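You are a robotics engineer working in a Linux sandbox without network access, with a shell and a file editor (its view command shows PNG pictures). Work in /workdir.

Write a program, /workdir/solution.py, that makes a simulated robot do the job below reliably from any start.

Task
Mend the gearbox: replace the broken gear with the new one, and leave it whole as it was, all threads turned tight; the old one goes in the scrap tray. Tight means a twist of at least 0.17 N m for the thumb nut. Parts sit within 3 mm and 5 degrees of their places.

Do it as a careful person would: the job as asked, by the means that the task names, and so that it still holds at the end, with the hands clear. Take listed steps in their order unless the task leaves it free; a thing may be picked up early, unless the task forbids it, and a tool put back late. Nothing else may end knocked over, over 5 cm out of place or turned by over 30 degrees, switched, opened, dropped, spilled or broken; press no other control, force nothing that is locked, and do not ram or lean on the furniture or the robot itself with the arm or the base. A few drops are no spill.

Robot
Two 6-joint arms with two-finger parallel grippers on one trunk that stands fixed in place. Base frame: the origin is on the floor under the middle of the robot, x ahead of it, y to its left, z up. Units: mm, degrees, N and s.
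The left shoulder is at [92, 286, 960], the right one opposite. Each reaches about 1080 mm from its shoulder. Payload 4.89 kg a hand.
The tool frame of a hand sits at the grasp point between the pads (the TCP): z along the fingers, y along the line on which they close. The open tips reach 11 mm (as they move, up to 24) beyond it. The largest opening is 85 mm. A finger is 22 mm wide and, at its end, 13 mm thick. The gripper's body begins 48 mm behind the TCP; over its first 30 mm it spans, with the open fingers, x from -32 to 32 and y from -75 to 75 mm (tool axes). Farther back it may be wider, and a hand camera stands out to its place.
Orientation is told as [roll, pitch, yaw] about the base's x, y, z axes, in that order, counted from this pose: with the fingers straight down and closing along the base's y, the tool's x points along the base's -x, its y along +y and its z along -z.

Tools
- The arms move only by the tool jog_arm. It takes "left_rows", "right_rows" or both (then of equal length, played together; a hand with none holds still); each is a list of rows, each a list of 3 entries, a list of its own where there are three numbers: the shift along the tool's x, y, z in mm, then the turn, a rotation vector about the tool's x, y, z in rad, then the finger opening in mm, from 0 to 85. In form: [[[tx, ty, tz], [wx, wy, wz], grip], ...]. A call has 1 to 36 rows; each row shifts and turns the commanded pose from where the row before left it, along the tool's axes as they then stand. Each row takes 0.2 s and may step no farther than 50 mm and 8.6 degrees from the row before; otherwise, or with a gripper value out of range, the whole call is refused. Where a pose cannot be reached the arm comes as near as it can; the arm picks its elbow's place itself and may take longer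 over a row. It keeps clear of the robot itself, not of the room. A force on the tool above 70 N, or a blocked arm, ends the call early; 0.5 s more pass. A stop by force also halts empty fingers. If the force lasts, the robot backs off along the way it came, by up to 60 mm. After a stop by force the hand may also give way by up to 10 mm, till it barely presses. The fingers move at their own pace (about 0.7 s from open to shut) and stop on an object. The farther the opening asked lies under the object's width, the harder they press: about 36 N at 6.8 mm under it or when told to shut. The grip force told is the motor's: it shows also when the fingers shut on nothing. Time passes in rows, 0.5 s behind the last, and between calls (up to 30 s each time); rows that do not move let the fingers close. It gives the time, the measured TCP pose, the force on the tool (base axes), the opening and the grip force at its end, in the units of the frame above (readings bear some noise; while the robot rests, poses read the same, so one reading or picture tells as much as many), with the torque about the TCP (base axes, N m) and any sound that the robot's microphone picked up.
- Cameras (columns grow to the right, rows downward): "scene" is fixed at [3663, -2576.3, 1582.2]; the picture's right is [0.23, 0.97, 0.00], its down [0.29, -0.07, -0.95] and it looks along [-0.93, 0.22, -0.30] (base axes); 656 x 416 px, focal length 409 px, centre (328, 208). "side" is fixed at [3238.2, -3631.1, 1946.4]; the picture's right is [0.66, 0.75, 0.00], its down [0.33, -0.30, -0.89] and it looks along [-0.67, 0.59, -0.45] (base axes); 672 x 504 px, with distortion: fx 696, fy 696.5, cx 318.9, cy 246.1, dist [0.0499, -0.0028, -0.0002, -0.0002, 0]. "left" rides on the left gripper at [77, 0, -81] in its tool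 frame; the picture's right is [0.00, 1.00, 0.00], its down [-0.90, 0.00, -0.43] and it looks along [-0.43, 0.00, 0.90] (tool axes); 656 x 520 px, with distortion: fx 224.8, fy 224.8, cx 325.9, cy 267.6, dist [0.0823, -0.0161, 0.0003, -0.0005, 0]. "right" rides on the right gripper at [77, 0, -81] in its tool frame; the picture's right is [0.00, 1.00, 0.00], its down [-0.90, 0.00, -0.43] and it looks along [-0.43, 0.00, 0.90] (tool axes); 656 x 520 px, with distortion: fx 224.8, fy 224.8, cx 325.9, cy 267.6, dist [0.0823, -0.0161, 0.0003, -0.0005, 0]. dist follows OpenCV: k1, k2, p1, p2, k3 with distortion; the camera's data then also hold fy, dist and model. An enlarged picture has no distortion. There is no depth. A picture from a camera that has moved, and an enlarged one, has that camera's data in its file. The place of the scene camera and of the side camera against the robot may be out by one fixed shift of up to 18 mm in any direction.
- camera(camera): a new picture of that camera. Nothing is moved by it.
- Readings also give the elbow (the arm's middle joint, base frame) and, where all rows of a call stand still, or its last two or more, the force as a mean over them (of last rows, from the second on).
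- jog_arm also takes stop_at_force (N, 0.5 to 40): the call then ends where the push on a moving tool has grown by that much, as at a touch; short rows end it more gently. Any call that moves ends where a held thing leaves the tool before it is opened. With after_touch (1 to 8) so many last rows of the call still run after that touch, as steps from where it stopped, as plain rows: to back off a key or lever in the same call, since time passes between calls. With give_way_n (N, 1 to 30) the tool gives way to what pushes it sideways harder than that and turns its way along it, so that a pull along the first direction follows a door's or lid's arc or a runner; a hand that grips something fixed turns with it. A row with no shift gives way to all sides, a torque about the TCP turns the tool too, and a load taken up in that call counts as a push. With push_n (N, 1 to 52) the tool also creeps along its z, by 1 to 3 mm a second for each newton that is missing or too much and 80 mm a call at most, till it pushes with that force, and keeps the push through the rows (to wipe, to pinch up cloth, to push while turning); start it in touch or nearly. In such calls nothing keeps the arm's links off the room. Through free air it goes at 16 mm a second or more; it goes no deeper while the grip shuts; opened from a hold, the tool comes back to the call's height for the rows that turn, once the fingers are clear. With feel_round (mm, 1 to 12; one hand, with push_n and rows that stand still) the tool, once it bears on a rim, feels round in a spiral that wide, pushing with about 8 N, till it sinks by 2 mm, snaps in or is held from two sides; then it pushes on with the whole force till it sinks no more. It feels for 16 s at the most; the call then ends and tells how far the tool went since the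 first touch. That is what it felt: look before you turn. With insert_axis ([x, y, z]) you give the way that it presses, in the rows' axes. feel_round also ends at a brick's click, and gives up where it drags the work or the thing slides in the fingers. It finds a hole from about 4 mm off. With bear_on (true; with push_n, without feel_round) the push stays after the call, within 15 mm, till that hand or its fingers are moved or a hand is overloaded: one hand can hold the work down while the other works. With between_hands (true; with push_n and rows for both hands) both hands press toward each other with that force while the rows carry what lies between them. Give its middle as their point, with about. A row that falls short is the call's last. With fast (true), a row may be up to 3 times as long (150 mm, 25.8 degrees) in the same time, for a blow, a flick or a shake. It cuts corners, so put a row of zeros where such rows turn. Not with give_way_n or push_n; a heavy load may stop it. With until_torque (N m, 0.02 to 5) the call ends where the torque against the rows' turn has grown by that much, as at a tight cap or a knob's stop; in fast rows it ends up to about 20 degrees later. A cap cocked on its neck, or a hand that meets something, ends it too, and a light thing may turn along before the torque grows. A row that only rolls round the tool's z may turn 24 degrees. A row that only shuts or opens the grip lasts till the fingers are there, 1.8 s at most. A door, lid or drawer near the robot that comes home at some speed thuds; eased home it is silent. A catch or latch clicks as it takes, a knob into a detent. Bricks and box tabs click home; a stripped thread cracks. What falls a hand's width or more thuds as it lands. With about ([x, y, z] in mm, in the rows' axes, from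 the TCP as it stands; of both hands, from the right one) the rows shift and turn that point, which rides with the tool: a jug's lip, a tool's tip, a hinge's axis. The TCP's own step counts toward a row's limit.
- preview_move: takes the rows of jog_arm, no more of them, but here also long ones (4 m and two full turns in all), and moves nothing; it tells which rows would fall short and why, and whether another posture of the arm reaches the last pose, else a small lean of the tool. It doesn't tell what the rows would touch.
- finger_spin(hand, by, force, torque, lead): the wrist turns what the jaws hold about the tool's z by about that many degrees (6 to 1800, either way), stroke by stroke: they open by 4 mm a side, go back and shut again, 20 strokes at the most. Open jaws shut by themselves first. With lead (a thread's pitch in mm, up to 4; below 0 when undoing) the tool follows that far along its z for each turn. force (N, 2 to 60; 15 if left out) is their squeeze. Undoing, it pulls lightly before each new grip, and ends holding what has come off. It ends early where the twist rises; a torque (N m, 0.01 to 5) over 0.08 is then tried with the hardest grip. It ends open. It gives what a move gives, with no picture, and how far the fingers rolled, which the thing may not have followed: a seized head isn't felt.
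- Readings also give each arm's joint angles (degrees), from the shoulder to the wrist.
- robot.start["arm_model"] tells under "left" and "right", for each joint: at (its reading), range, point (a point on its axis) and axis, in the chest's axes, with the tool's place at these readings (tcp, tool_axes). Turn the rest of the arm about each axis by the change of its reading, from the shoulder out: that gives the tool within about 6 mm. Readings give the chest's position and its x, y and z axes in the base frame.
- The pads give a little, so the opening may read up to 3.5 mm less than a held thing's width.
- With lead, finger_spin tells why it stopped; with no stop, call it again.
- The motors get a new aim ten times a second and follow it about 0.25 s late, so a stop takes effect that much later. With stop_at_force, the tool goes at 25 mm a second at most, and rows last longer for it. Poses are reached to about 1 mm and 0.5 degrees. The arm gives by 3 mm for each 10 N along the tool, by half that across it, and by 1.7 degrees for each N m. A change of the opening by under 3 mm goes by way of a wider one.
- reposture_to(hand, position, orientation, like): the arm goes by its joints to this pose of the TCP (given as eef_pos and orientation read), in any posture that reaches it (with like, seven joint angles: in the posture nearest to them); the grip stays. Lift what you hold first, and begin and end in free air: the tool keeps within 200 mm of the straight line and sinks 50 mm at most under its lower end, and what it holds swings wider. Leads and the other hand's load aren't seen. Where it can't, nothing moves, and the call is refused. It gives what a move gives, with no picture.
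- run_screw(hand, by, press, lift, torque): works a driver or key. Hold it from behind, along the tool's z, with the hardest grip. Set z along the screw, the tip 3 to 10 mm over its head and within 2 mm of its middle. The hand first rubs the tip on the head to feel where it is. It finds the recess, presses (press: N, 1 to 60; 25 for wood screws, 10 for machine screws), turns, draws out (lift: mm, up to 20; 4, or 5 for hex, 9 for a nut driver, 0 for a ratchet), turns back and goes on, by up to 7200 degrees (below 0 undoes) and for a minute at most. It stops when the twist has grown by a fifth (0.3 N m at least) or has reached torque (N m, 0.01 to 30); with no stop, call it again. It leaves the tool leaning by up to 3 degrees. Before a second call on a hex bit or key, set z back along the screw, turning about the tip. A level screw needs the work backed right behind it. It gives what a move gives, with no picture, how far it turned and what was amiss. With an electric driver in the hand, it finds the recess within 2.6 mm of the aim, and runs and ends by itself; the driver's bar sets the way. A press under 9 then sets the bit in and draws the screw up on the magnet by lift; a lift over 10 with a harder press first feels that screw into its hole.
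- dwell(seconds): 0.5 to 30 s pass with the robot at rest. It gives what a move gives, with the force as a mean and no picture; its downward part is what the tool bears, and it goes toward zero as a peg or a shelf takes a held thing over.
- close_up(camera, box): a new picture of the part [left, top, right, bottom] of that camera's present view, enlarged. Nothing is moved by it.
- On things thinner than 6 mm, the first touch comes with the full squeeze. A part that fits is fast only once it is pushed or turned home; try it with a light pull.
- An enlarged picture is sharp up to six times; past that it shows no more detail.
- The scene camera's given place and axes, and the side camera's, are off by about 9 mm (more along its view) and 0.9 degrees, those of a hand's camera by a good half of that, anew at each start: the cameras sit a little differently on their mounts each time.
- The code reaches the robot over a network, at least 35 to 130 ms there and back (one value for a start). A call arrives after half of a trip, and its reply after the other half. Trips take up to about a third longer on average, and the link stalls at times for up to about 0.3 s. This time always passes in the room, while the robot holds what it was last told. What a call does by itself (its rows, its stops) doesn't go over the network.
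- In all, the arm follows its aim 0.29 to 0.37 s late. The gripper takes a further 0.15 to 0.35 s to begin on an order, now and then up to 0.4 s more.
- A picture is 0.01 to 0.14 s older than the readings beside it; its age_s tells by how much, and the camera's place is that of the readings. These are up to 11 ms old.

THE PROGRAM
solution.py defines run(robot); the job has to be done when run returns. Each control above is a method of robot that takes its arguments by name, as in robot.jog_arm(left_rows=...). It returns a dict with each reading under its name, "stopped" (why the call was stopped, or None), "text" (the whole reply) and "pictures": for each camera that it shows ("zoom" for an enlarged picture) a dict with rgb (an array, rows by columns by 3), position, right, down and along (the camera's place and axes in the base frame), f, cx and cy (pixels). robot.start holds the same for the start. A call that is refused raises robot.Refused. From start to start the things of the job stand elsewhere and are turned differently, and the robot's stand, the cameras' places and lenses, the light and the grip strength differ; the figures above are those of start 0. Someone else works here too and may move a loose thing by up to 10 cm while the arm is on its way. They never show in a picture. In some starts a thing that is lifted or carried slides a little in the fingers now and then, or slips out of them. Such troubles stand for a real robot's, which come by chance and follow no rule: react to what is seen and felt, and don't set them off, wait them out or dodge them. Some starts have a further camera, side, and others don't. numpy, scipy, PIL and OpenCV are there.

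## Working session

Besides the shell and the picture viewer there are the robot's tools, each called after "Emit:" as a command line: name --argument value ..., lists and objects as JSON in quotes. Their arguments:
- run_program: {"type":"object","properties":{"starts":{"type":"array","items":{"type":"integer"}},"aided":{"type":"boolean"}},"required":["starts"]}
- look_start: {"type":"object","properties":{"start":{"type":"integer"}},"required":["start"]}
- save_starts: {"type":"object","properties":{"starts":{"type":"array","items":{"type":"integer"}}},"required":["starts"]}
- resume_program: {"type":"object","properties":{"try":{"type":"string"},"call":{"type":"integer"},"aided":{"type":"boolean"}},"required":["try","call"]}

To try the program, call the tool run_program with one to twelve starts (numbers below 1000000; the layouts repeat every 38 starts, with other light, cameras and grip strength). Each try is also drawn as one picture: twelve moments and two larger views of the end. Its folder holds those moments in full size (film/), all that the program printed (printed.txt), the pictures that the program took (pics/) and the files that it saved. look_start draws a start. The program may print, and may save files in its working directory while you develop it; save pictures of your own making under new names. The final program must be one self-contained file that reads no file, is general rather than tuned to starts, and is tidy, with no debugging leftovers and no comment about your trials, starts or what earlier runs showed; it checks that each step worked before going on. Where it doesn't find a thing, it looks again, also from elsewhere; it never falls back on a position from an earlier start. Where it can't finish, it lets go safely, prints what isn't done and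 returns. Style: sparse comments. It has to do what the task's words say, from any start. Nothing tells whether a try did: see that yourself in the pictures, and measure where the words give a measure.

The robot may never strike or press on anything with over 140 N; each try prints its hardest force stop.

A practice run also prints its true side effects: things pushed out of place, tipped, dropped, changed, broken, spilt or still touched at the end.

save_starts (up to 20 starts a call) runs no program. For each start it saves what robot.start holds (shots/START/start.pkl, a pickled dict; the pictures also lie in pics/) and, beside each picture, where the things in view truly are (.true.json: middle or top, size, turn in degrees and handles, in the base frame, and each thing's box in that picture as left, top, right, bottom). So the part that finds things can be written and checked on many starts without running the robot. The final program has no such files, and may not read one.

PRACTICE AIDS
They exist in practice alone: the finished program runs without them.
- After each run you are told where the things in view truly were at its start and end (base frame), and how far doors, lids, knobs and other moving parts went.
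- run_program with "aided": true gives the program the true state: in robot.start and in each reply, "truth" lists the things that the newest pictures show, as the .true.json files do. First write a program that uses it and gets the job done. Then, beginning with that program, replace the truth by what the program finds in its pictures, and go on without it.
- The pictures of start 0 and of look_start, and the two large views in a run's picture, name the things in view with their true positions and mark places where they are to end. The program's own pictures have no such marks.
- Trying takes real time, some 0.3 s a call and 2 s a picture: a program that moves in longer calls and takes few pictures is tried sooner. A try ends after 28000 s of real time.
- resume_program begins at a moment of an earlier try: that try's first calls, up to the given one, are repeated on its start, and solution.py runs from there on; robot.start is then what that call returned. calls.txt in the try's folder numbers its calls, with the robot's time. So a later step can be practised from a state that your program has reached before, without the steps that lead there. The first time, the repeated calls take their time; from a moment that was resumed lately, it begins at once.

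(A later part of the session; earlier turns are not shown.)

```bash
cd /workdir && cat src/d_hand.py src/e_job.py
```

```text
# ---- The hands. A hand's frame is its tool frame turned upright: z toward the wrist, the camera toward -x.

FLIP = np.diag([-1.0, 1.0, -1.0])
FINGER_TIP = 23.5
PALM = np.vstack([[(x, y, 48) for x in (-32, 0, 32) for y in range(-75, 76, 25)],
                  [(x, y, z) for x, z in ((-57, 60), (-82, 72), (-96, 95), (62, 72)) for y in (-20, 0, 20)],
                  *(lifted(ring(46, 8), z) for z in (110, 200, 290))])


def pad_tips(width):
    """The four corners of the pads' ends; the fingers draw back as they open."""
    reach = math.sqrt(57 ** 2 - (width / 2 - 6.3) ** 2) - 33
    return np.array([(x, y, -reach) for x in (-11, 11) for y in (-width / 2, width / 2)])


def fingers(width, opening):
    """Points on the underside of the fingers as they close from an opening to a width."""
    return np.vstack([pad_tips(width), pad_tips(opening), pad_tips(opening) * (1, 1 + 26 / max(opening, 1), 1),
                      [(x, side * (opening / 2 + y), z) for x in (-20, 20) for side in (-1, 1) for y, z in ((30, 5), (40, 28))]])


def frame_of(stance):
    """A stance is x, y, z, the turn about the vertical, and the wrist's lean toward x and y."""
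    return Frame(stance[:3], turn([-stance[5], stance[4], 0]) @ turn(UP * stance[3]))


class Hand:
    def __init__(self, robot, side):
        self.robot, self.side = robot, side
        self.sign = 1 if side == "left" else -1
        self.shoulder = np.array([60.0, 420.0 * self.sign, 960.0])
        self.home = Frame([450, 330 * self.sign, 1100])
        self.grip, self.part, self.held, self.span, self.square = 85.0, None, None, 0.0, False
        self.read(robot.start)
        self.aim = self.stance(self.frame)
        self.lens = Lens()
        self.first = View(robot.start["pictures"][side], self.lens)
        self.mount = self.frame.inverse() @ self.first.given

    def read(self, reply):
        self.frame = Frame(reply[self.side + "_eef_pos"],
                           Rotation.from_euler("xyz", reply[self.side + "_orientation"], degrees=True).as_matrix())
        self.width = reply[self.side + "_gripper_width"]
        self.force = np.array(reply[self.side + "_ft_force"])

    def arm(self, frame):
        """The heading of the arm's plane, the forearm's end, and the reach left over, for a pose of the hand."""
        wrist = frame([0, 0, 242]) - self.shoulder
        heading = bearing(wrist) + self.sign * math.degrees(math.asin(min(134 / np.hypot(*wrist[:2]), 1)))
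        normal = turn(UP * heading)[:, 1]
        end = wrist + 100 * unit(np.cross(frame.R[:, 2], normal)) + 134 * self.sign * normal
        return heading, end + self.shoulder, min(817 - np.linalg.norm(end), np.hypot(*end[:2]) - 200)

    def spare(self, frame):
        return self.arm(frame)[2]

    def stance(self, frame):
        lean = frame.tilt * unit(frame.R[:2, 2])
        yaw, heading = bearing(turn([lean[1], -lean[0], 0]) @ frame.R[:, 0]), self.arm(frame)[0]
        return np.r_[frame.p, heading + wrap(yaw - heading), lean]

    def twist(self, frame):
        return abs(self.stance(frame)[3] - self.arm(frame)[0])

    def leaning(self, frame, angle, about):
        """The pose tipped toward the shoulder about a point."""
        pivot = Frame(about, turn(angle * np.cross(UP, unit((self.shoulder - about) * (1, 1, 0)))))
        return pivot @ Frame(frame.p - about, frame.R)

    def within_reach(self, frame, about=None):
        for angle in range(0, 60, 2):
            tipped = self.leaning(frame, angle, frame.p if about is None else about)
            if self.spare(tipped) > 3:
                break
        return tipped

    def body(self, frame, *more):
        """Points on the underside of the hand and the forearm, and further points that ride with the hand."""
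        end = self.arm(frame)[1]
        forearm = [end + (self.shoulder + 350 * UP - end) * share + lifted(ring(35, 6), -40) for share in (0, 0.1, 0.2)]
        return np.vstack([frame(np.vstack([PALM, *more])), *forearm])

    def front(self):
        """The fingers and what they hold."""
        opening = max(self.grip, self.width)
        return np.vstack([fingers(min(self.width, opening), opening), *([self.held(self.part.hull)] if self.part else [])])

    def resting(self, leans):
        """The pose over a floor, of those that lean so, that sets the held part down most upright and from least high."""
        options = []
        for lean in leans:
            pose = Frame([0, 0, 0], turn([0, lean, 0]))
            load = pose @ self.held
            bottom = self.part.bottom(load)
            floor = min(bottom, pose(pad_tips(self.width))[:, 2].min() - 0.5, pose(PALM)[:, 2].min() - 7)
            origin = Frame([*load(self.part.middle * UP)[:2], floor], load.yaw)
            options.append((load.tilt + 3 * (bottom - floor), origin.inverse() @ pose))
        return min(options, key=lambda option: option[0])[1]

    def rows(self, goal, step, count=None):
        change = goal - self.aim
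        angle = abs(change[3]) + np.linalg.norm(change[4:])
        count = count or max(1, math.ceil(np.linalg.norm(change[:3]) / step), math.ceil(angle / 8.2))
        rows, at = [], frame_of(self.aim)
        for k in range(1, count + 1):
            # The robot takes shifts to a tenth of a millimetre, so each row makes up for the rounding of the last.
            rest = at.inverse() @ frame_of(self.aim + change * k / count)
            shift, rotation = rest.p.round(1), Rotation.from_matrix(rest.R).as_rotvec().round(4)
            at = at.nudged(np.r_[shift, np.degrees(rotation)])
            rows.append([(FLIP @ shift).tolist(), (FLIP @ rotation).tolist(), self.grip])
        self.aim = goal.copy()
        return rows

    def still(self, count):
        return [[[0, 0, 0], [0, 0, 0], self.grip]] * count

    def follow(self, reply, rebased=False):
        """Takes in a reply; notices a part that has left the fingers."""
        self.read(reply)
        measured = self.stance(self.frame)
        if rebased or np.abs(measured - self.aim)[3:].max() > 2:
            self.aim = measured
        elif reply["stopped"] or np.linalg.norm(self.frame.p - self.aim[:3]) > 4:
            self.aim[:3] = self.frame.p
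        if self.part:
            self.part.frame = self.frame @ self.held
            if self.width < 0.7 * self.span or "left the tool" in (reply["stopped"] or ""):
                part, self.part = self.part, None
                part.place = None
                raise Mishap(f"the {part.name} slipped out of the fingers")
        return reply["stopped"]

    def play(self, rows, rebased=False, **options):
        for first in range(0, len(rows), 36):
            reply = self.robot.jog_arm(**{self.side + "_rows": rows[first:first + 36]}, **options)
            if first + 36 < len(rows) and not reply["stopped"]:
                continue
            return self.follow(reply, rebased)

    def move(self, *frames, settle=0, step=None):
        rows = []
        for frame in frames:
            goal = self.stance(frame)
            if np.abs(goal - self.aim).max() > 0.05:
                rows += (self.still(1) if rows else []) + self.rows(goal, step or (28 if self.part else 45))
        stopped = self.play(rows + self.still(settle))
        if stopped:
            raise Mishap(f"the {self.side} arm was stopped: {stopped}")

    def feel(self, frame, force, step=4.0):
        """Goes slowly toward a pose; tells whether it touched something first."""
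        self.aim[:3] = self.frame.p
        return bool(self.play(self.rows(self.stance(frame), step), stop_at_force=force))

    def press(self):
        self.play(self.still(10), True, push_n=8, give_way_n=1)

    def wiggle(self):
        middle = self.aim.copy()
        self.play(sum((self.rows(middle + (0, 0, 0, yaw, 0, 0), 1, 7) for yaw in (7, -7, 14, -14, 0)), []), True, push_n=4)

    def feel_round(self):
        self.play(self.still(6), True, push_n=8, feel_round=3)

    def at(self, frame, tolerance):
        rest = frame.inverse() @ self.frame
        return np.linalg.norm(rest.p) < tolerance and Rotation.from_matrix(rest.R).magnitude() < math.radians(4)

    def rise(self, height, settle=0):
        self.move(self.within_reach(frame_of(self.aim).raised(height)), settle=settle, step=10)

    def set_grip(self, opening):
        self.grip = float(opening)
        self.play(self.still(2))

    def travel(self, bench, goal, opening=None, settle=0):
        """Goes to a pose: up as far as need be, across, and down."""
        start = frame_of(self.aim)
        self.grip = self.grip if opening is None else float(opening)
        for z in np.arange(min(start.p[2], goal.p[2]), bench.z + 380, 12):
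            corners = [self.within_reach(f.raised(z - f.p[2])) if z > f.p[2] else f for f in (start, goal)]
            a, b = map(self.stance, corners)
            count = 2 + int(apart(a, b) / 15 + abs(a[3] - b[3]) / 10)
            if all(bench.headroom(self.body(frame_of(s), self.front())).min() > 12 for s in np.linspace(a, b, count)):
                break
        self.move(*corners, goal, settle=settle)

    def spin(self, by, **options):
        reply = self.robot.finger_spin(hand=self.side, by=by, lead=math.copysign(PITCH, by), **options)
        return self.follow(reply, True) or "", abs(reply["fingers rolled"])

    def viewpoint(self, target, distance, yaw=0, lean=0, aside=0):
        """A pose from which the camera looks at a point; yaw counts from the line from the shoulder."""
        frame = Frame(target, bearing(target - self.shoulder) + yaw)
        frame = frame.nudged(np.r_[-self.mount(distance * unit(np.array([aside, -0.12, 1]))), 0, 0, 0])
        return self.within_reach(self.leaning(frame, lean, target), target)

    def seen(self, picture, at_load=False):
        view = View(picture, self.lens)
        view.hand = view.given @ self.mount.inverse()
        half, local = self.width / 2, view.hand.inverse()
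        blockers = [(0, side * (half + y), 11.8, y + 0.5, low, high) for side in (-1, 1)
                    for y, low, high in ((8, -FINGER_TIP - 0.5, -10), (12, -10, 12), (24, 12, 48))] + [(0, 0, 34, 75, 46, 60)]
        if self.part and not at_load:
            load = self.held(self.part.hull)
            low, high = load.min(0), load.max(0)
            blockers.append((*(low + high)[:2] / 2, *(high - low)[:2] / 2 + 4, low[2] - 2, high[2]))
        view.veil = lambda points: hidden(local(points), local(view.camera.p), blockers)
        return view

    def look(self):
        return self.seen(self.robot.camera(camera=self.side)["pictures"][self.side])

    def close_up(self, points, at_load=False):
        present = copy.copy(self.first)
        present.given = self.frame @ self.mount
        pixels = present.project(points)
        low, high = pixels.min(0) - 6, pixels.max(0) + 6
        half = np.minimum(np.maximum((high - low) / 2, present.size / 12), present.size / 2)
        middle = np.clip((low + high) / 2, half, present.size - half)
        box = [int(v) for v in (*(middle - half), *(middle + half))]
        return self.seen(self.robot.close_up(camera=self.side, box=box)["pictures"]["zoom"], at_load)


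# ---- Looking for things

class Lookout:
    """Knows the bench and where the parts are, and looks for them with the hands' cameras."""

    def __init__(self, robot):
        self.robot = robot
        self.hands = [Hand(robot, "left"), Hand(robot, "right")]
        self.box = self.bench = None

    def move_both(self, *frames):
        goals = [hand.stance(frame) for hand, frame in zip(self.hands, frames)]
        count = max(len(copy.copy(hand).rows(goal, 45)) for hand, goal in zip(self.hands, goals))
        reply = self.robot.jog_arm(**{hand.side + "_rows": hand.rows(goal, 45, count) + hand.still(2)
                                      for hand, goal in zip(self.hands, goals)})
        for hand in self.hands:
            hand.follow(reply)

    def use(self, hand):
        for other in self.hands:
            if other is not hand and np.linalg.norm(other.frame.p - other.home.p) > 10:
                other.travel(self.bench, other.home)
        return hand

    def nearest(self, point):
        return min(self.hands, key=lambda hand: apart(hand.shoulder, point))

    def lying(self, but=None):
        return [part for part in self.parts if part.place not in (None, "hand") and part is not but]

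    def refresh(self, but=None):
        self.bench.furnish(self.lying(but))

    def measure_box(self, box, views):
        """Takes close looks at the gearbox with both hands; gives its pose if enough of them agree."""
        close_ups = []
        for hand in sorted(self.hands, key=lambda h: -apart(h.shoulder, box.p)):
            poses = [hand.viewpoint(box(KNOB) + shift * unit(np.cross(UP, box.p - hand.shoulder)), *view)
                     for shift, *view in ((0, 220, 0, 35), (0, 200, 70), (70, 280, 0), (-70, 210, 0), (0, 200, -70))]
            self.move_both(*(poses[0].raised(60) if h is hand else h.home for h in self.hands))
            for k, pose in enumerate(poses):
                hand.move(pose, settle=5)
                close_ups.append(hand.close_up(box(BOX_CORNERS)))
                if k in (1, 2, 4):
                    views.append(hand.look())
            hand.rise(60)
        box, agreeing = calibrate(close_ups, box)
        note("box", box.p, box.yaw, len(agreeing), [h.lens.error for h in self.hands])  # dev
        return box if all(sum(view.lens is hand.lens for view in agreeing) >= 2 for hand in self.hands) else None

    def survey(self):
        views = []
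        for x, y, z, yaw, lean in ((600, 230, 1120, 0, 20), (600, 300, 1150, -25, 25), (520, 170, 1150, 20, 30), (680, 200, 1150, 0, 15)):
            self.move_both(*(frame_of([x, y * hand.sign, z, yaw * hand.sign, -lean, 0]) for hand in self.hands))
            for hand in self.hands:
                views.append(hand.look())
                if len(views) <= 2:
                    views[-1].balance()
            rough = find_gearbox(views)
            self.box = rough and self.measure_box(rough, views)
            if self.box:
                break
        else:
            raise Lost("the gearbox is not in sight")
        self.bench = Bench(self.box, views)
        dump_map(self, views)  # dev
        self.nuts = [Nut(self.box @ Frame([x, 0, NUT_SEAT])) for x in (-STUD, STUD)]
        self.cover = Cover(self.box.raised(COVER_SEAT))
        self.old, self.new = BrokenGear(self.box.raised(GEAR_SEAT)), Gear(self.box.raised(GEAR_SEAT), None)
        self.tray = Tray(self.box, None)
        self.parts = [*self.nuts, self.cover, self.old, self.new, self.tray]
        for part in (self.tray, self.new):
            spots = np.array([spot for view in views for spot in self.sightings(view, part)]).reshape(-1, 3)
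            near = apart(spots[:, None], spots) < 20
            if near.sum(1).max(initial=0) >= 2:
                part.frame, part.place = Frame(np.median(spots[near[near.sum(1).argmax()]], 0)), "bench"
            note(part.name, part.place, part.frame.p, len(spots), near.sum(1).max(initial=0))  # dev
        for part in (self.tray, self.new):
            if part is self.tray or part.place is None:
                self.find(part)
            self.bench.forget(part)

    def sightings(self, view, part):
        """Places on the bench where a patch of the part's colour and size lies, the nearest to its last place first."""
        gearbox = [self.box(solid) for solid in (STAND, np.vstack(WORKS), *[BASE] * isinstance(part, Gear))]
        others = [p.frame.p for p in self.lying(part) if p.place != "box" and p is not self.tray and part is not self.tray]
        spots = []
        for pixel, area in blobs(view, part.colours[0], gearbox):
            spot = view.at_height(pixel, self.bench.z + part.middle) - part.middle * UP
            if (part.area[0] < area * view.pixel_area(spot) < part.area[1] and self.bench.top[self.bench.cells(spot)]
                    and not view.veil(spot[None])[0] and all(apart(spot, other) > 12 for other in others)):
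                spots.append(spot)
        return sorted(spots, key=lambda spot: apart(spot, part.frame.p))

    def locate(self, hand, part, guess):
        """Takes a close look at a place on the bench; notes the part's pose if it stands upright there."""
        view = hand.close_up(guess + prism(ring(part.radius + 15, 12), 0, 25))
        for spot in sorted(self.sightings(view, part), key=lambda spot: apart(spot, guess))[:2] + [guess] * (part is self.tray):
            slack = 12 if part is self.tray else 2.5
            frame, share = fit(view, part.shape, Frame(spot, part.frame.yaw), [slack, slack, 0, 0, 0, part.period / 3])
            note("locate", part.name, frame.p, frame.yaw, "blob", spot - frame.p, "was", part.frame.p - frame.p, share)  # dev
            if share > part.likeness:
                part.frame, part.place = frame, "bench"
                return True
        return False

    def viewpoints(self, hand, target, distance):
        """Three safe poses with a free line of sight to a point, from directions well apart."""
        options, chosen = [], []
        for extra, yaw, aside in itertools.product((0, 90), (0, 45, -45, 90, -90), (-1.1, 0, 1.1)):
            pose = hand.viewpoint(target, distance + extra, yaw, aside=aside)
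            sight = (pose @ hand.mount).p - target
            blocked = (self.bench.headroom(target + np.linspace(0.15, 1, 25)[:, None] * sight, 0) < 8).sum()
            if self.bench.headroom(hand.body(pose, fingers(85, 85))).min() > 20 and hand.spare(pose) > 0:
                options.append((0.4 * blocked + extra / 300 + abs(yaw) / 500, unit(sight), pose))
        while options and len(chosen) < 3:
            chosen.append(min(options, key=lambda o: o[0] + max((2 * o[1] @ c[1] for c in chosen), default=o[1][2])))
        return [pose for _, _, pose in chosen]

    def unclear(self, view, part):
        """The pixels in which something else could be taken for the part."""
        image = np.zeros(view.size[::-1], np.uint8)
        for solid, value in ((BASE, 1), (STAND, 1), (PLATE, 0)):
            paint(image, view.project(self.box(solid)), value)
        covered = self.cover.place == "box"
        solids = [self.box(solid) for solid in WORKS if not covered]
        solids += [p.frame(solid) for p in self.lying(part) for solid in p.solids
                   if p not in (self.tray, self.cover) and not (covered and p.place == "box" and isinstance(p, Gear))]
        for solid in solids:
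            paint(image, view.project(solid + 2 * unit(solid - solid.mean(0))), 1)
        return image

    def examine(self, part, frame, half_x, half_y, height):
        """Looks into a space from three sides; notes the part's pose, whatever it is, if it lies there."""
        places = frame(np.mgrid[-half_x:half_x + 1:4.0, -half_y:half_y + 1:4.0, 5:height:4.0].reshape(3, -1).T)
        hand, views = self.use(self.nearest(frame.p)), []
        for pose in self.viewpoints(hand, frame.p + 10 * UP, 220 + part.radius):
            hand.travel(self.bench, pose, 85, settle=5)
            views.append(hand.close_up(frame(prism(oblong(half_x + part.radius, half_y + part.radius), 0, height + 10))))
        keep_examined(self, part, views, places)  # dev
        found = views and fallen_poses(views, [self.unclear(view, part) for view in views], part, places)
        if not found:
            return False

        def gap(pose):
            return abs(part.bottom(pose) - self.bench.z - self.bench.heights[0][self.bench.cells(pose.p)])

        pose = max(found, key=lambda f: f[1] * (1 - 0.04 * min(gap(f[0]), 4) - f[0].tilt / 9000))[0]
        yaw = part.frame.yaw + wrap(pose.yaw - part.frame.yaw, 180)
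        offset = pose.p - part.seat.p
        if (pose.tilt < 8 and apart(pose.p, part.seat.p) < 3 and -3 < offset[2] < 9
                and (part is not self.cover or abs(wrap(yaw - part.seat.yaw, 180)) < 5)):
            part.frame, part.place = part.seat.raised(max(offset[2] - 1, 0)), "box"
        elif pose.tilt < 10 and gap(pose) < 2.5 and pose.p[2] < self.bench.z + 2.5:
            part.frame, part.place = Frame([*pose.p[:2], self.bench.z], yaw), "bench"
        else:
            part.frame, part.place = pose @ Frame([0, 0, 0], round(wrap(yaw - pose.yaw))), "astray"
        note("examined", part.name, part.place, part.frame(part.middle * UP), "axis", pose.R[:, 2], pose.tilt, yaw, "gap", gap(pose))  # dev
        return True

    def find(self, part):
        """Looks for a part around its last place, on top of the gearbox, and then all over the bench."""
        part.place, last = None, np.r_[part.frame.p[:2], self.bench.z]
        self.refresh()
        grid = [np.array([x, y, self.bench.z]) for x in (550, 750, 950) for y in (-350, -120, 120, 350)]
        grid = sorted((p for p in grid if self.bench.top[self.bench.cells(p)]), key=lambda p: apart(p, last))
        tried, cluttered = [], []
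        for k, (target, yaw) in enumerate([(last, 0), (last, 70), (last, -70), *((p, 0) for p in grid)]):
            hand = self.use(self.nearest(target))
            hand.travel(self.bench, hand.viewpoint(target, 430, yaw), 85, settle=4)
            for spot in self.sightings(hand.look(), part)[:5]:
                note("sighting", part.name, spot, self.bench.fixed[self.bench.cells(spot)])  # dev
                if part is self.tray:
                    self.locate(hand, part, spot)
                elif all(apart(spot, other) > 15 for other in tried[-8:]):
                    tried.append(spot)
                    if self.bench.fixed[self.bench.cells(spot)] > 10:
                        cluttered.append(spot)
                    else:
                        self.examine(part, Frame(spot), 28, 28, 40)
                if part.place:
                    return
            if k == 0 and part is not self.tray and self.examine(part, self.box.raised(94), 88, 36, 50):
                return
        if not any(self.examine(part, Frame(spot), 36, 36, 90) for spot in sorted(cluttered, key=lambda p: apart(p, last))[:8]):
            raise Lost(f"the {part.name} is not in sight")

    def inspect(self, hand):
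        """Measures how the part sits in the fingers."""
        part = hand.part
        view = hand.close_up(part.surroundings(hand.frame @ hand.held, 8), at_load=True)
        frame, share = fit(view, part.shape, view.hand @ hand.held, [2.5, 0.6, 2.5, 1, 4, min(part.period / 3, 5)], view.hand.R)
        held = view.hand.inverse() @ frame
        note("inspect", part.name, held.p, Rotation.from_matrix(held.R @ hand.held.R.T).as_rotvec(degrees=True), "was", hand.held.p, share)  # dev
        if share > part.likeness:
            hand.held = held
        return share > part.likeness

    def in_seat(self, hand, part):
        """Draws the open hand back and looks whether a part sits in its place."""
        hand.rise(50, settle=4)
        for yaw in (None, 60, -60):
            if yaw:
                hand.travel(self.bench, hand.viewpoint(part.seat.p, 170, yaw), settle=4)
            view = hand.close_up(part.surroundings(part.seat, 12))
            frame, share = fit(view, part.shape, Frame(part.seat.p, part.frame.yaw), [0.4, 0.4, 3, 2, 2, min(part.period / 3, 10)])
            note("seat", part.name, frame.p - part.seat.p, frame.tilt, wrap(frame.yaw - part.seat.yaw, part.period), share)  # dev
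            if share > 0.5 and -2.5 < frame.p[2] - part.seat.p[2] < 3.5 and frame.tilt < 4:
                part.frame = Frame(part.seat.p, frame.yaw)
                return True
        return False

    def mesh(self, hand):
        """The turn at which the new gear's teeth fall between those of both small gears."""
        hand.travel(self.bench, hand.viewpoint(self.box([0, 0, PIN_TOP]), 190), settle=4)
        view = hand.close_up(self.box(lifted(oblong(62, 28), PIN_TOP - 8)))
        phases = []
        for x in (-PINION, PINION):
            gap_inward = self.box @ Frame([x, 0, GEAR_SEAT], PINION_TOOTH / 2)
            frame, share = fit(view, SMALL_GEAR, gap_inward, [0.4, 0.4, 0.5, 0, 0, PINION_TOOTH / 3])
            note("pinion", frame.p - gap_inward.p, wrap(frame.yaw - gap_inward.yaw, PINION_TOOTH), share)  # dev
            if share > 0.4:
                phases.append(np.exp(-2j * np.pi * (frame.yaw - gap_inward.yaw) / PINION_TOOTH))
        return self.box.yaw + np.angle(sum(phases)) / (2 * np.pi) * TOOTH
```

```bash
cd /workdir && cat src/f_handling.py src/g_job.py
```

```text
# ---- Taking things up and setting them down

LEANS = (0, 12, -12, 24, -24, 36, -36, 48, -48, 57, -57)


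class Handler(Lookout):
    def holder(self, part):
        return next(hand for hand in self.hands if hand.part is part)

    def seat_hands(self, part):
        """The hands that can work at the part's seat: those with reach to spare, else the better one."""
        spare = [hand.spare(part.seat.raised(part.grip_height + 20)) for hand in self.hands]
        return [hand for hand, reach in zip(self.hands, spare) if reach >= min(max(spare), 15)]

    def cost(self, hand, frame, *points):
        """How unfit a pose is: out of reach, near to things, leaning along the arm, or with the wrist near its stop."""
        twist = hand.twist(frame)
        if hand.spare(frame) < 3 or twist > 173:
            return math.inf
        along_arm = abs(frame.R[:, 2] @ turn(UP * hand.arm(frame)[0])[:, 0])
        return self.bench.risk(hand.body(frame, *points)) + twist / 20 + 60 * along_arm

    def square_grasps(self, hand, part):
        """Poses that hold an upright part as it must be held to go into its seat, each with its drawback."""
        if part is self.cover:
            holds = [Frame(part.grip_height * UP, yaw) for yaw in (-90, 90)]
            return [(hand.twist(part.seat @ hold) / 10, part.frame @ hold) for hold in holds]
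        step = 180 if isinstance(part, Gear) and part.place == "box" else 15
        return [(0, Frame(part.frame.p + part.grip_height * UP, self.box.yaw + yaw)) for yaw in range(0, 360, step)]

    def loose_grasps(self, hand, part):
        """Poses that hold a part however it lies, the fingers staying above its lowest point; each with drawback and width."""
        axis, floor, heading = part.frame.R[:, 2], part.bottom(part.frame), bearing(part.frame.p - hand.shoulder)
        for point, width, step, level in part.grips:
            tips = pad_tips(width)
            for yaw, lean in itertools.product(range(0, 360, step), LEANS):
                across = (turn(UP * (heading + yaw)) if step < 180 else part.frame.R @ turn(UP * yaw))[:, 1]
                across = unit(across - (across @ axis) * axis)
                up = unit(UP - across[2] * across)
                R = np.c_[np.cross(across, up), across, up] @ turn([0, lean, 0])
                for depth, aside in ((7, 0), (5, 0), (5, 5), (3.5, 0), (3.5, 7), (2.3, 8.3)):
                    grasp = Frame(part.frame(point) - R @ [aside * np.sign(lean), 0, tips[0, 2] + depth], R)
                    if grasp(tips)[:, 2].min() > floor + 1 and part.frame.inverse()(grasp(tips))[:, 2].min() > level:
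                        break
                else:
                    continue
                held = grasp.inverse() @ part.frame
                if abs(across[2]) < 0.7 and held(part.hull)[:, 2].max() < 42:
                    righting = 0 if part is self.old else 5 * max(0, held.tilt - 40)
                    yield 400 + 2 * grasp.tilt + 150 * abs(across[2]) - 10 * depth + 2 * width + righting, grasp, width

    def plan_grasp(self, part, hands):
        """The best hand, pose and width for taking a part, with a liking for the given hands; and whether the hold is square."""
        self.refresh(part)
        options = []
        for hand in self.hands:
            grasps = [(*grasp, part.width, True) for grasp in self.square_grasps(hand, part) if part.place != "astray"]
            if part.place != "box":
                grasps += [(*grasp, False) for grasp in self.loose_grasps(hand, part)]
            for drawback, grasp, width, square in grasps:
                failures = sum(np.linalg.norm(grasp.p - missed.p) < 8 and np.trace(grasp.R.T @ missed.R) > 2.7 for missed in part.missed)
                cost = self.cost(hand, grasp, *[fingers(width, width + 16)] * (part.place != "box"))
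                options.append((cost + drawback + 150 * failures + (300 if square else 60) * (hand not in hands)
                                - min(hand.spare(grasp.raised(12)), 30), hand, grasp, width, square))
        self.refresh()
        cost, hand, grasp, width, square = min(options, key=lambda option: option[0], default=[math.inf] * 5)
        if cost == math.inf:
            raise Lost(f"the {part.name} is out of reach")
        note("grasp", part.name, hand.side, hand.stance(grasp), "cost", cost, "spare", hand.spare(grasp), width, square)  # dev
        return self.use(hand), grasp, width, square

    def miss(self, part, grasp, why):
        part.missed.append(grasp)
        part.place = None
        raise Mishap(f"the {part.name} was not taken: {why}")

    def reach_round(self, hand, part, grasp, height=14):
        above = hand.within_reach(grasp.raised(height))
        hand.move(above, settle=1)
        if not hand.at(above, 5):
            self.miss(part, grasp, "the arm fell short")
        if hand.feel(grasp, 8, 3) and not hand.at(grasp, 3):
            self.miss(part, grasp, "the fingers met something")

    def shut_and_lift(self, hand, part, width, square, height):
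        grasp = hand.frame
        hand.set_grip(0)
        if abs(hand.width - width) > max(3, width / 4):
            hand.set_grip(width + 14)
            self.miss(part, grasp, "the fingers missed it")
        hand.part, hand.span, hand.square, part.place = part, hand.width, square, "hand"
        hand.held = hand.frame.inverse() @ part.frame
        hand.held.p[1] = 0
        self.refresh()
        if hand.feel(hand.within_reach(frame_of(hand.aim).raised(height)), 20, 4):
            self.let_go(hand, None)
            self.miss(part, grasp, "it is stuck")
        hand.rise(12)

    def let_go(self, hand, place):
        part, hand.part = hand.part, None
        part.frame, part.place = hand.frame @ hand.held, place
        hand.set_grip(hand.span + 14)
        self.refresh()

    def lift_off(self, part):
        """Takes a part out of the gearbox, unscrewing it if it is a nut."""
        hand, grasp, width, _ = self.plan_grasp(part, self.seat_hands(part))
        hand.travel(self.bench, hand.within_reach(grasp.raised(35)), width + 14)
        self.reach_round(hand, part, grasp)
        if isinstance(part, Nut):
            for _ in range(8):
                stopped, _ = hand.spin(-1800, force=20)
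                if "come off" in stopped or "nothing" in stopped:
                    break
            part.frame = Frame(hand.frame.p - part.grip_height * UP, hand.frame.yaw)
            if "come off" not in stopped:
                self.miss(part, grasp, "it did not come off its thread")
        self.shut_and_lift(hand, part, width, True, 8 if isinstance(part, Nut) else 18)

    def pick(self, part, hands):
        """Takes up a loose part; one on the bench after a last look, which may call the attempt off."""
        hand, grasp, width, square = self.plan_grasp(part, hands)
        if part.place == "bench":
            planned = part.frame
            lookout = hand.within_reach(grasp.raised(48)) if grasp.tilt < 40 else hand.viewpoint(planned.p, 260)
            hand.travel(self.bench, lookout, width + 16, settle=4)
            if not self.locate(hand, part, planned.p):
                part.place = None
                return
            swing = wrap(part.frame.yaw - planned.yaw, 180) if part is self.cover else 0
            if apart(part.frame.p, planned.p) > 10 or abs(swing) > 8:
                return
            grasp = Frame(part.frame.p, swing) @ Frame(grasp.p - planned.p, grasp.R)
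        if not square:
            hand.travel(self.bench, hand.within_reach(grasp.raised(48)), width + 16)
        self.reach_round(hand, part, grasp, 14 if square else 28)
        self.shut_and_lift(hand, part, width, square, 10)

    def take(self, part, hands):
        for _ in range(8):
            if part.place == "hand":
                return self.holder(part)
            if part.place is None:
                self.find(part)
            elif part.place == "box":
                self.lift_off(part)
            else:
                self.pick(part, hands)
        raise Mishap(f"the {part.name} could not be taken")

    def spots(self, part, hands):
        """Bare places for a part that all the given hands reach upright, each with the effort it takes, the best first."""
        bench = self.bench
        points = bench.points[::3, ::3][bench.room[::3, ::3] > 25]
        points = points[np.all([np.abs(apart(points, hand.shoulder) - 640) < 245 for hand in hands], 0)]
        spots = []
        for yaw in (0, 90, -90) if part is self.cover else (0,):
            rim = bench.cells(points[:, None] + Frame([0, 0, 0], part.seat.yaw + yaw)(part.footprint))
            room, edge = bench.room[rim].min(1), bench.edge[rim].min(1)
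            effort = (apart(points, part.seat.p) + 0.3 * apart(points, hands[0].shoulder) + abs(yaw) / 3
                      + 4 * np.clip(40 - room, 0, 40) + 1.5 * np.clip(100 - edge, 0, 100))
            spots += [(effort[k], Frame(points[k], part.seat.yaw + yaw)) for k in np.flatnonzero(room >= 10)]
        return sorted(spots, key=lambda spot: spot[0])

    def parking(self, hand, hands):
        """Where to set the held part down, leaving room for the cover if that is still to come."""
        part, rest = hand.part, hand.resting(range(-60, 61))
        self.refresh()
        if self.cover.place == "box" and self.old.place == "box":
            for _, spot in self.spots(self.cover, self.seat_hands(self.cover)[:1])[:1]:
                self.bench.furnish([*self.lying(), Cover(spot)])
        spots = self.spots(part, [hand, *hands])
        options = [(effort + self.cost(hand, turned @ rest, fingers(hand.span, hand.span + 16)), turned)
                   for effort, spot in spots[:30] + spots[30:400:12]
                   for yaw in range(0, 360, 360 if part is self.cover else 30) for turned in [spot @ Frame([0, 0, 0], yaw)]]
        self.refresh()
        cost, spot = min(options, key=lambda option: option[0], default=(math.inf, None))
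        if cost == math.inf:
            raise Mishap(f"there is no room for the {part.name}")
        note("parking", part.name, hand.stance(spot @ rest), cost, "tilt", (rest @ hand.held).tilt, "fall", part.bottom(rest @ hand.held))  # dev
        return spot

    def set_down(self, hand, pose):
        """Lowers the held part till it touches or the fingers can go no lower; tells whether it may be let go."""
        above = hand.within_reach(pose.raised(14))
        hand.move(above, settle=1)
        if not hand.at(above, 5):
            return False
        touched = hand.feel(pose.raised(-7 if hand.square else -1), 3, 1.5)
        return not hand.square or touched and hand.frame.p[2] < pose.p[2] + 7

    def park(self, part, hands=()):
        """Sets the held part on the bench, as upright as the hold allows."""
        hand = self.use(self.holder(part))
        for _ in range(6):
            spot = self.parking(hand, hands)
            patch = spot(np.vstack([part.footprint, part.footprint + 10 * unit(part.footprint)]))
            hand.travel(self.bench, hand.within_reach((spot @ hand.resting(range(-60, 61))).raised(75)), settle=3)
            sure = hand.square and self.inspect(hand)
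            if not self.bench.confirm_bare(hand.look(), patch):
                note("spot is taken")  # dev
                continue
            if self.set_down(hand, spot @ hand.resting(range(-60, 61))):
                self.let_go(hand, "bench" if sure else None)
                part.frame = Frame([*part.frame.p[:2], self.bench.z], part.frame.yaw)
                return hand.rise(35)
            self.bench.bare[self.bench.cells(patch)] = False
            hand.rise(40)
        raise Mishap(f"the {part.name} could not be set down")

    def fetch(self, part):
        """Gets a part squarely into a hand that reaches its seat, by way of the bench if need be."""
        hands = self.seat_hands(part)
        for _ in range(8):
            hand = self.take(part, hands)
            if hand in hands and hand.square and hand.held.tilt < 4:
                return hand
            self.park(part, hands[:1])
        raise Mishap(f"no square grip on the {part.name}")

    def insert(self, hand, seats, top):
        """Lowers the held part into one of the seats, over a pin or studs that end at the height top."""
        part, is_gear = hand.part, isinstance(hand.part, Gear)
        options = [(self.cost(hand, pose) + 30 * abs(pose.R[:, 1] @ self.box.R[:, 0]) * is_gear, k)
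                   for k, pose in enumerate(seat @ hand.held.inverse() for seat in seats)]
        seat = seats[min(options)[1]]
        entry = self.box.p[2] + top - seat.p[2]
        hand.travel(self.bench, hand.within_reach((seat @ hand.held.inverse()).raised(entry + 14)), settle=4)
        for attempt in range(3):
            if not self.inspect(hand) or hand.held.tilt > 5:
                break
            pose = seat @ hand.held.inverse()
            hand.move(pose.raised(entry + 4), step=3, settle=2)
            hand.feel(pose.raised(-4), 8, 1.0)
            coaxing = [hand.press, *[hand.wiggle] * is_gear]
            if attempt or part is not self.cover:
                coaxing += [hand.feel_round, *[hand.wiggle] * is_gear]
            while part.frame.p[2] > seat.p[2] + 1.8 and coaxing:
                note("inserting", part.name, part.frame.p[2] - seat.p[2], hand.frame.p - pose.p, hand.force)  # dev
                coaxing.pop(0)()
            note("inserted", part.name, part.frame.p[2] - seat.p[2], hand.frame.p - pose.p, hand.force)  # dev
            if part.frame.p[2] < seat.p[2] + 1.8:
                return
            hand.move(hand.within_reach(pose.raised(entry + 14)), step=5, settle=3)
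        self.park(part)
        part.place = None
        raise Mishap(f"the {part.name} does not go in as it is held")


# ---- The job

class Job(Handler):
    def put_aside(self, part):
        for _ in range(8):
            if part.place is None:
                self.find(part)
            if part.place == "bench":
                return
            self.take(part, self.seat_hands(part))
            self.park(part)
        raise Mishap(f"the {part.name} does not come to stand on the bench")

    def tray_poses(self, hand):
        """Poses that bring the held gear to the middle of the tray's floor, leaning as far as the reach asks."""
        floor, rest, poses = self.tray.frame.p + Tray.floor * UP, hand.resting([0]), []
        for yaw in range(0, 360, 30):
            pose = hand.within_reach((Frame(floor, yaw) @ rest).raised(70), floor + 70 * UP).raised(-70)
            poses.append(pose.raised(floor[2] - pose(hand.front())[:, 2].min()))
        return sorted((p for p in poses if p.tilt < 36), key=lambda p: self.cost(hand, p, fingers(hand.span, hand.span + 14)))

    def lay_in_tray(self, hand):
        part = hand.part
        for _ in range(4):
            poses, planned = self.tray_poses(hand), self.tray.frame.p
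            if not poses:
                break
            hand.travel(self.bench, poses[0].raised(70), settle=3)
            if not (self.locate(hand, self.tray, planned)
                    or any(self.locate(hand, self.tray, spot) for spot in self.sightings(hand.look(), self.tray)[:2])):
                break
            self.refresh()
            if apart(self.tray.frame.p, planned) < 12:
                pose = Frame(poses[0].p + self.tray.frame.p - planned, poses[0].R)
                hand.move(pose.raised(40))
                if not self.set_down(hand, pose):
                    break
                self.let_go(hand, "tray")
                hand.rise(60, settle=3)
                view = hand.close_up(self.tray.surroundings(self.tray.frame, 10))
                middle, around = (view.project(Frame(part.frame.p)(lifted(ring(radius, 24), 4))) for radius in (12, 32))
                note("in tray", view.sample(view.mask("dull"), middle, 0).mean(), view.sample(view.mask("red"), around, 0).mean())  # dev
                if view.sample(view.mask("dull"), middle, 0).mean() < 0.5 or view.sample(view.mask("red"), around, 0).mean() < 0.4:
                    part.place = None
                return
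        self.park(part, [self.nearest(self.tray.frame.p)])

    def scrap(self, part):
        for _ in range(6):
            if part.place is None:
                self.find(part)
            if part.place in ("bench", "astray"):
                self.find(self.tray)
                if self.tray.holds(part.frame(part.middle * UP)):
                    part.place = "tray"
            if part.place != "tray":
                self.lay_in_tray(self.take(part, [self.nearest(self.tray.frame.p)]))
            if part.place == "tray":
                return
        raise Mishap("the broken gear did not get into the tray")

    def put_in(self, part, seats, top):
        hand = self.fetch(part)
        self.insert(hand, seats, top)
        self.let_go(hand, "box")
        return hand

    def confirm(self, hand, part):
        if not self.in_seat(hand, part):
            part.place = None
            raise Mishap(f"the {part.name} does not sit right")

    def fit_gear(self, part):
        self.put_aside(part)
        part.seat = Frame(part.seat.p, self.mesh(self.use(self.seat_hands(part)[0])))
        self.confirm(self.put_in(part, [part.seat @ Frame([0, 0, 0], k * TOOTH) for k in range(14)], PIN_TOP), part)

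    def fit_cover(self, part):
        self.confirm(self.put_in(part, [part.seat], STUD_TOP), part)

    def screw_on(self, part):
        hand = self.put_in(part, [Frame(part.seat.p + THREAD * UP, yaw) for yaw in range(0, 360, 30)], STUD_TOP)
        hand.move(Frame(part.seat.p + (THREAD + part.grip_height) * UP, hand.frame.yaw), settle=2)
        rolled = 0
        for torque in (TIGHT,) * 4 + (0.8 * TIGHT,) * 2:
            stopped, angle = hand.spin(1800, force=15, torque=torque)
            rolled += angle
            if "rose to the torque" in stopped or "nothing" in stopped:
                break
        note("rolled", rolled)  # dev
        if "rose to the torque" not in stopped or rolled < 0.75 * 360 * THREAD / PITCH:
            part.place = None
            raise Mishap("the thumb nut did not run down tight")
        self.confirm(hand, part)

    def back_off(self):
        for hand in self.hands:
            hand.aim = hand.stance(hand.frame)
            if hand.frame.p[2] < self.bench.z + 200:
                if not hand.part:
                    hand.set_grip(max(hand.grip, 30))
                hand.rise(35)

    def attempt(self, step, *arguments):
        """Does a step, going on after mishaps from wherever the things then are; tells whether it is done."""
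        searches = 0
        for k in range(12):
            try:
                if k and self.bench:
                    self.back_off()
                step(*arguments)
                return True
            except (Mishap, self.robot.Refused) as mishap:
                print(f"Mishap: {mishap}")
                note("MISHAP", mishap)  # dev
                searches += isinstance(mishap, Lost)
                if searches == 2:
                    break
        return False

    def withdraw(self):
        """Sets down whatever is still held and takes the hands away."""
        self.back_off()
        for hand in self.hands:
            if hand.part:
                self.park(hand.part)
        self.use(None)

    def work(self, first=0):
        """Gives the steps that are not done."""
        if not first and not self.attempt(self.survey):
            return ["everything: the gearbox, the new gear or the tray was not found"]
        steps = [("taking off the first thumb nut", self.put_aside, self.nuts[0]),
                 ("taking off the second thumb nut", self.put_aside, self.nuts[1]),
                 ("taking off the cover", self.put_aside, self.cover),
                 ("putting the broken gear in the scrap tray", self.scrap, self.old),
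                 ("fitting the new gear", self.fit_gear, self.new),
                 ("fitting the cover", self.fit_cover, self.cover),
                 ("tightening the first thumb nut", self.screw_on, self.nuts[0]),
                 ("tightening the second thumb nut", self.screw_on, self.nuts[1])]
        del steps[:first]  # dev
        checkpoint(self, 8 - len(steps))  # dev
        while steps and self.attempt(*steps[0][1:]):
            del steps[0]
            checkpoint(self, 8 - len(steps))  # dev
        self.attempt(self.withdraw)
        return [name for name, _, _ in steps]


def run(robot):
    undone = Job(robot).work()
    print("Not done: " + "; ".join(undone) if undone else "The gearbox is mended.")
```

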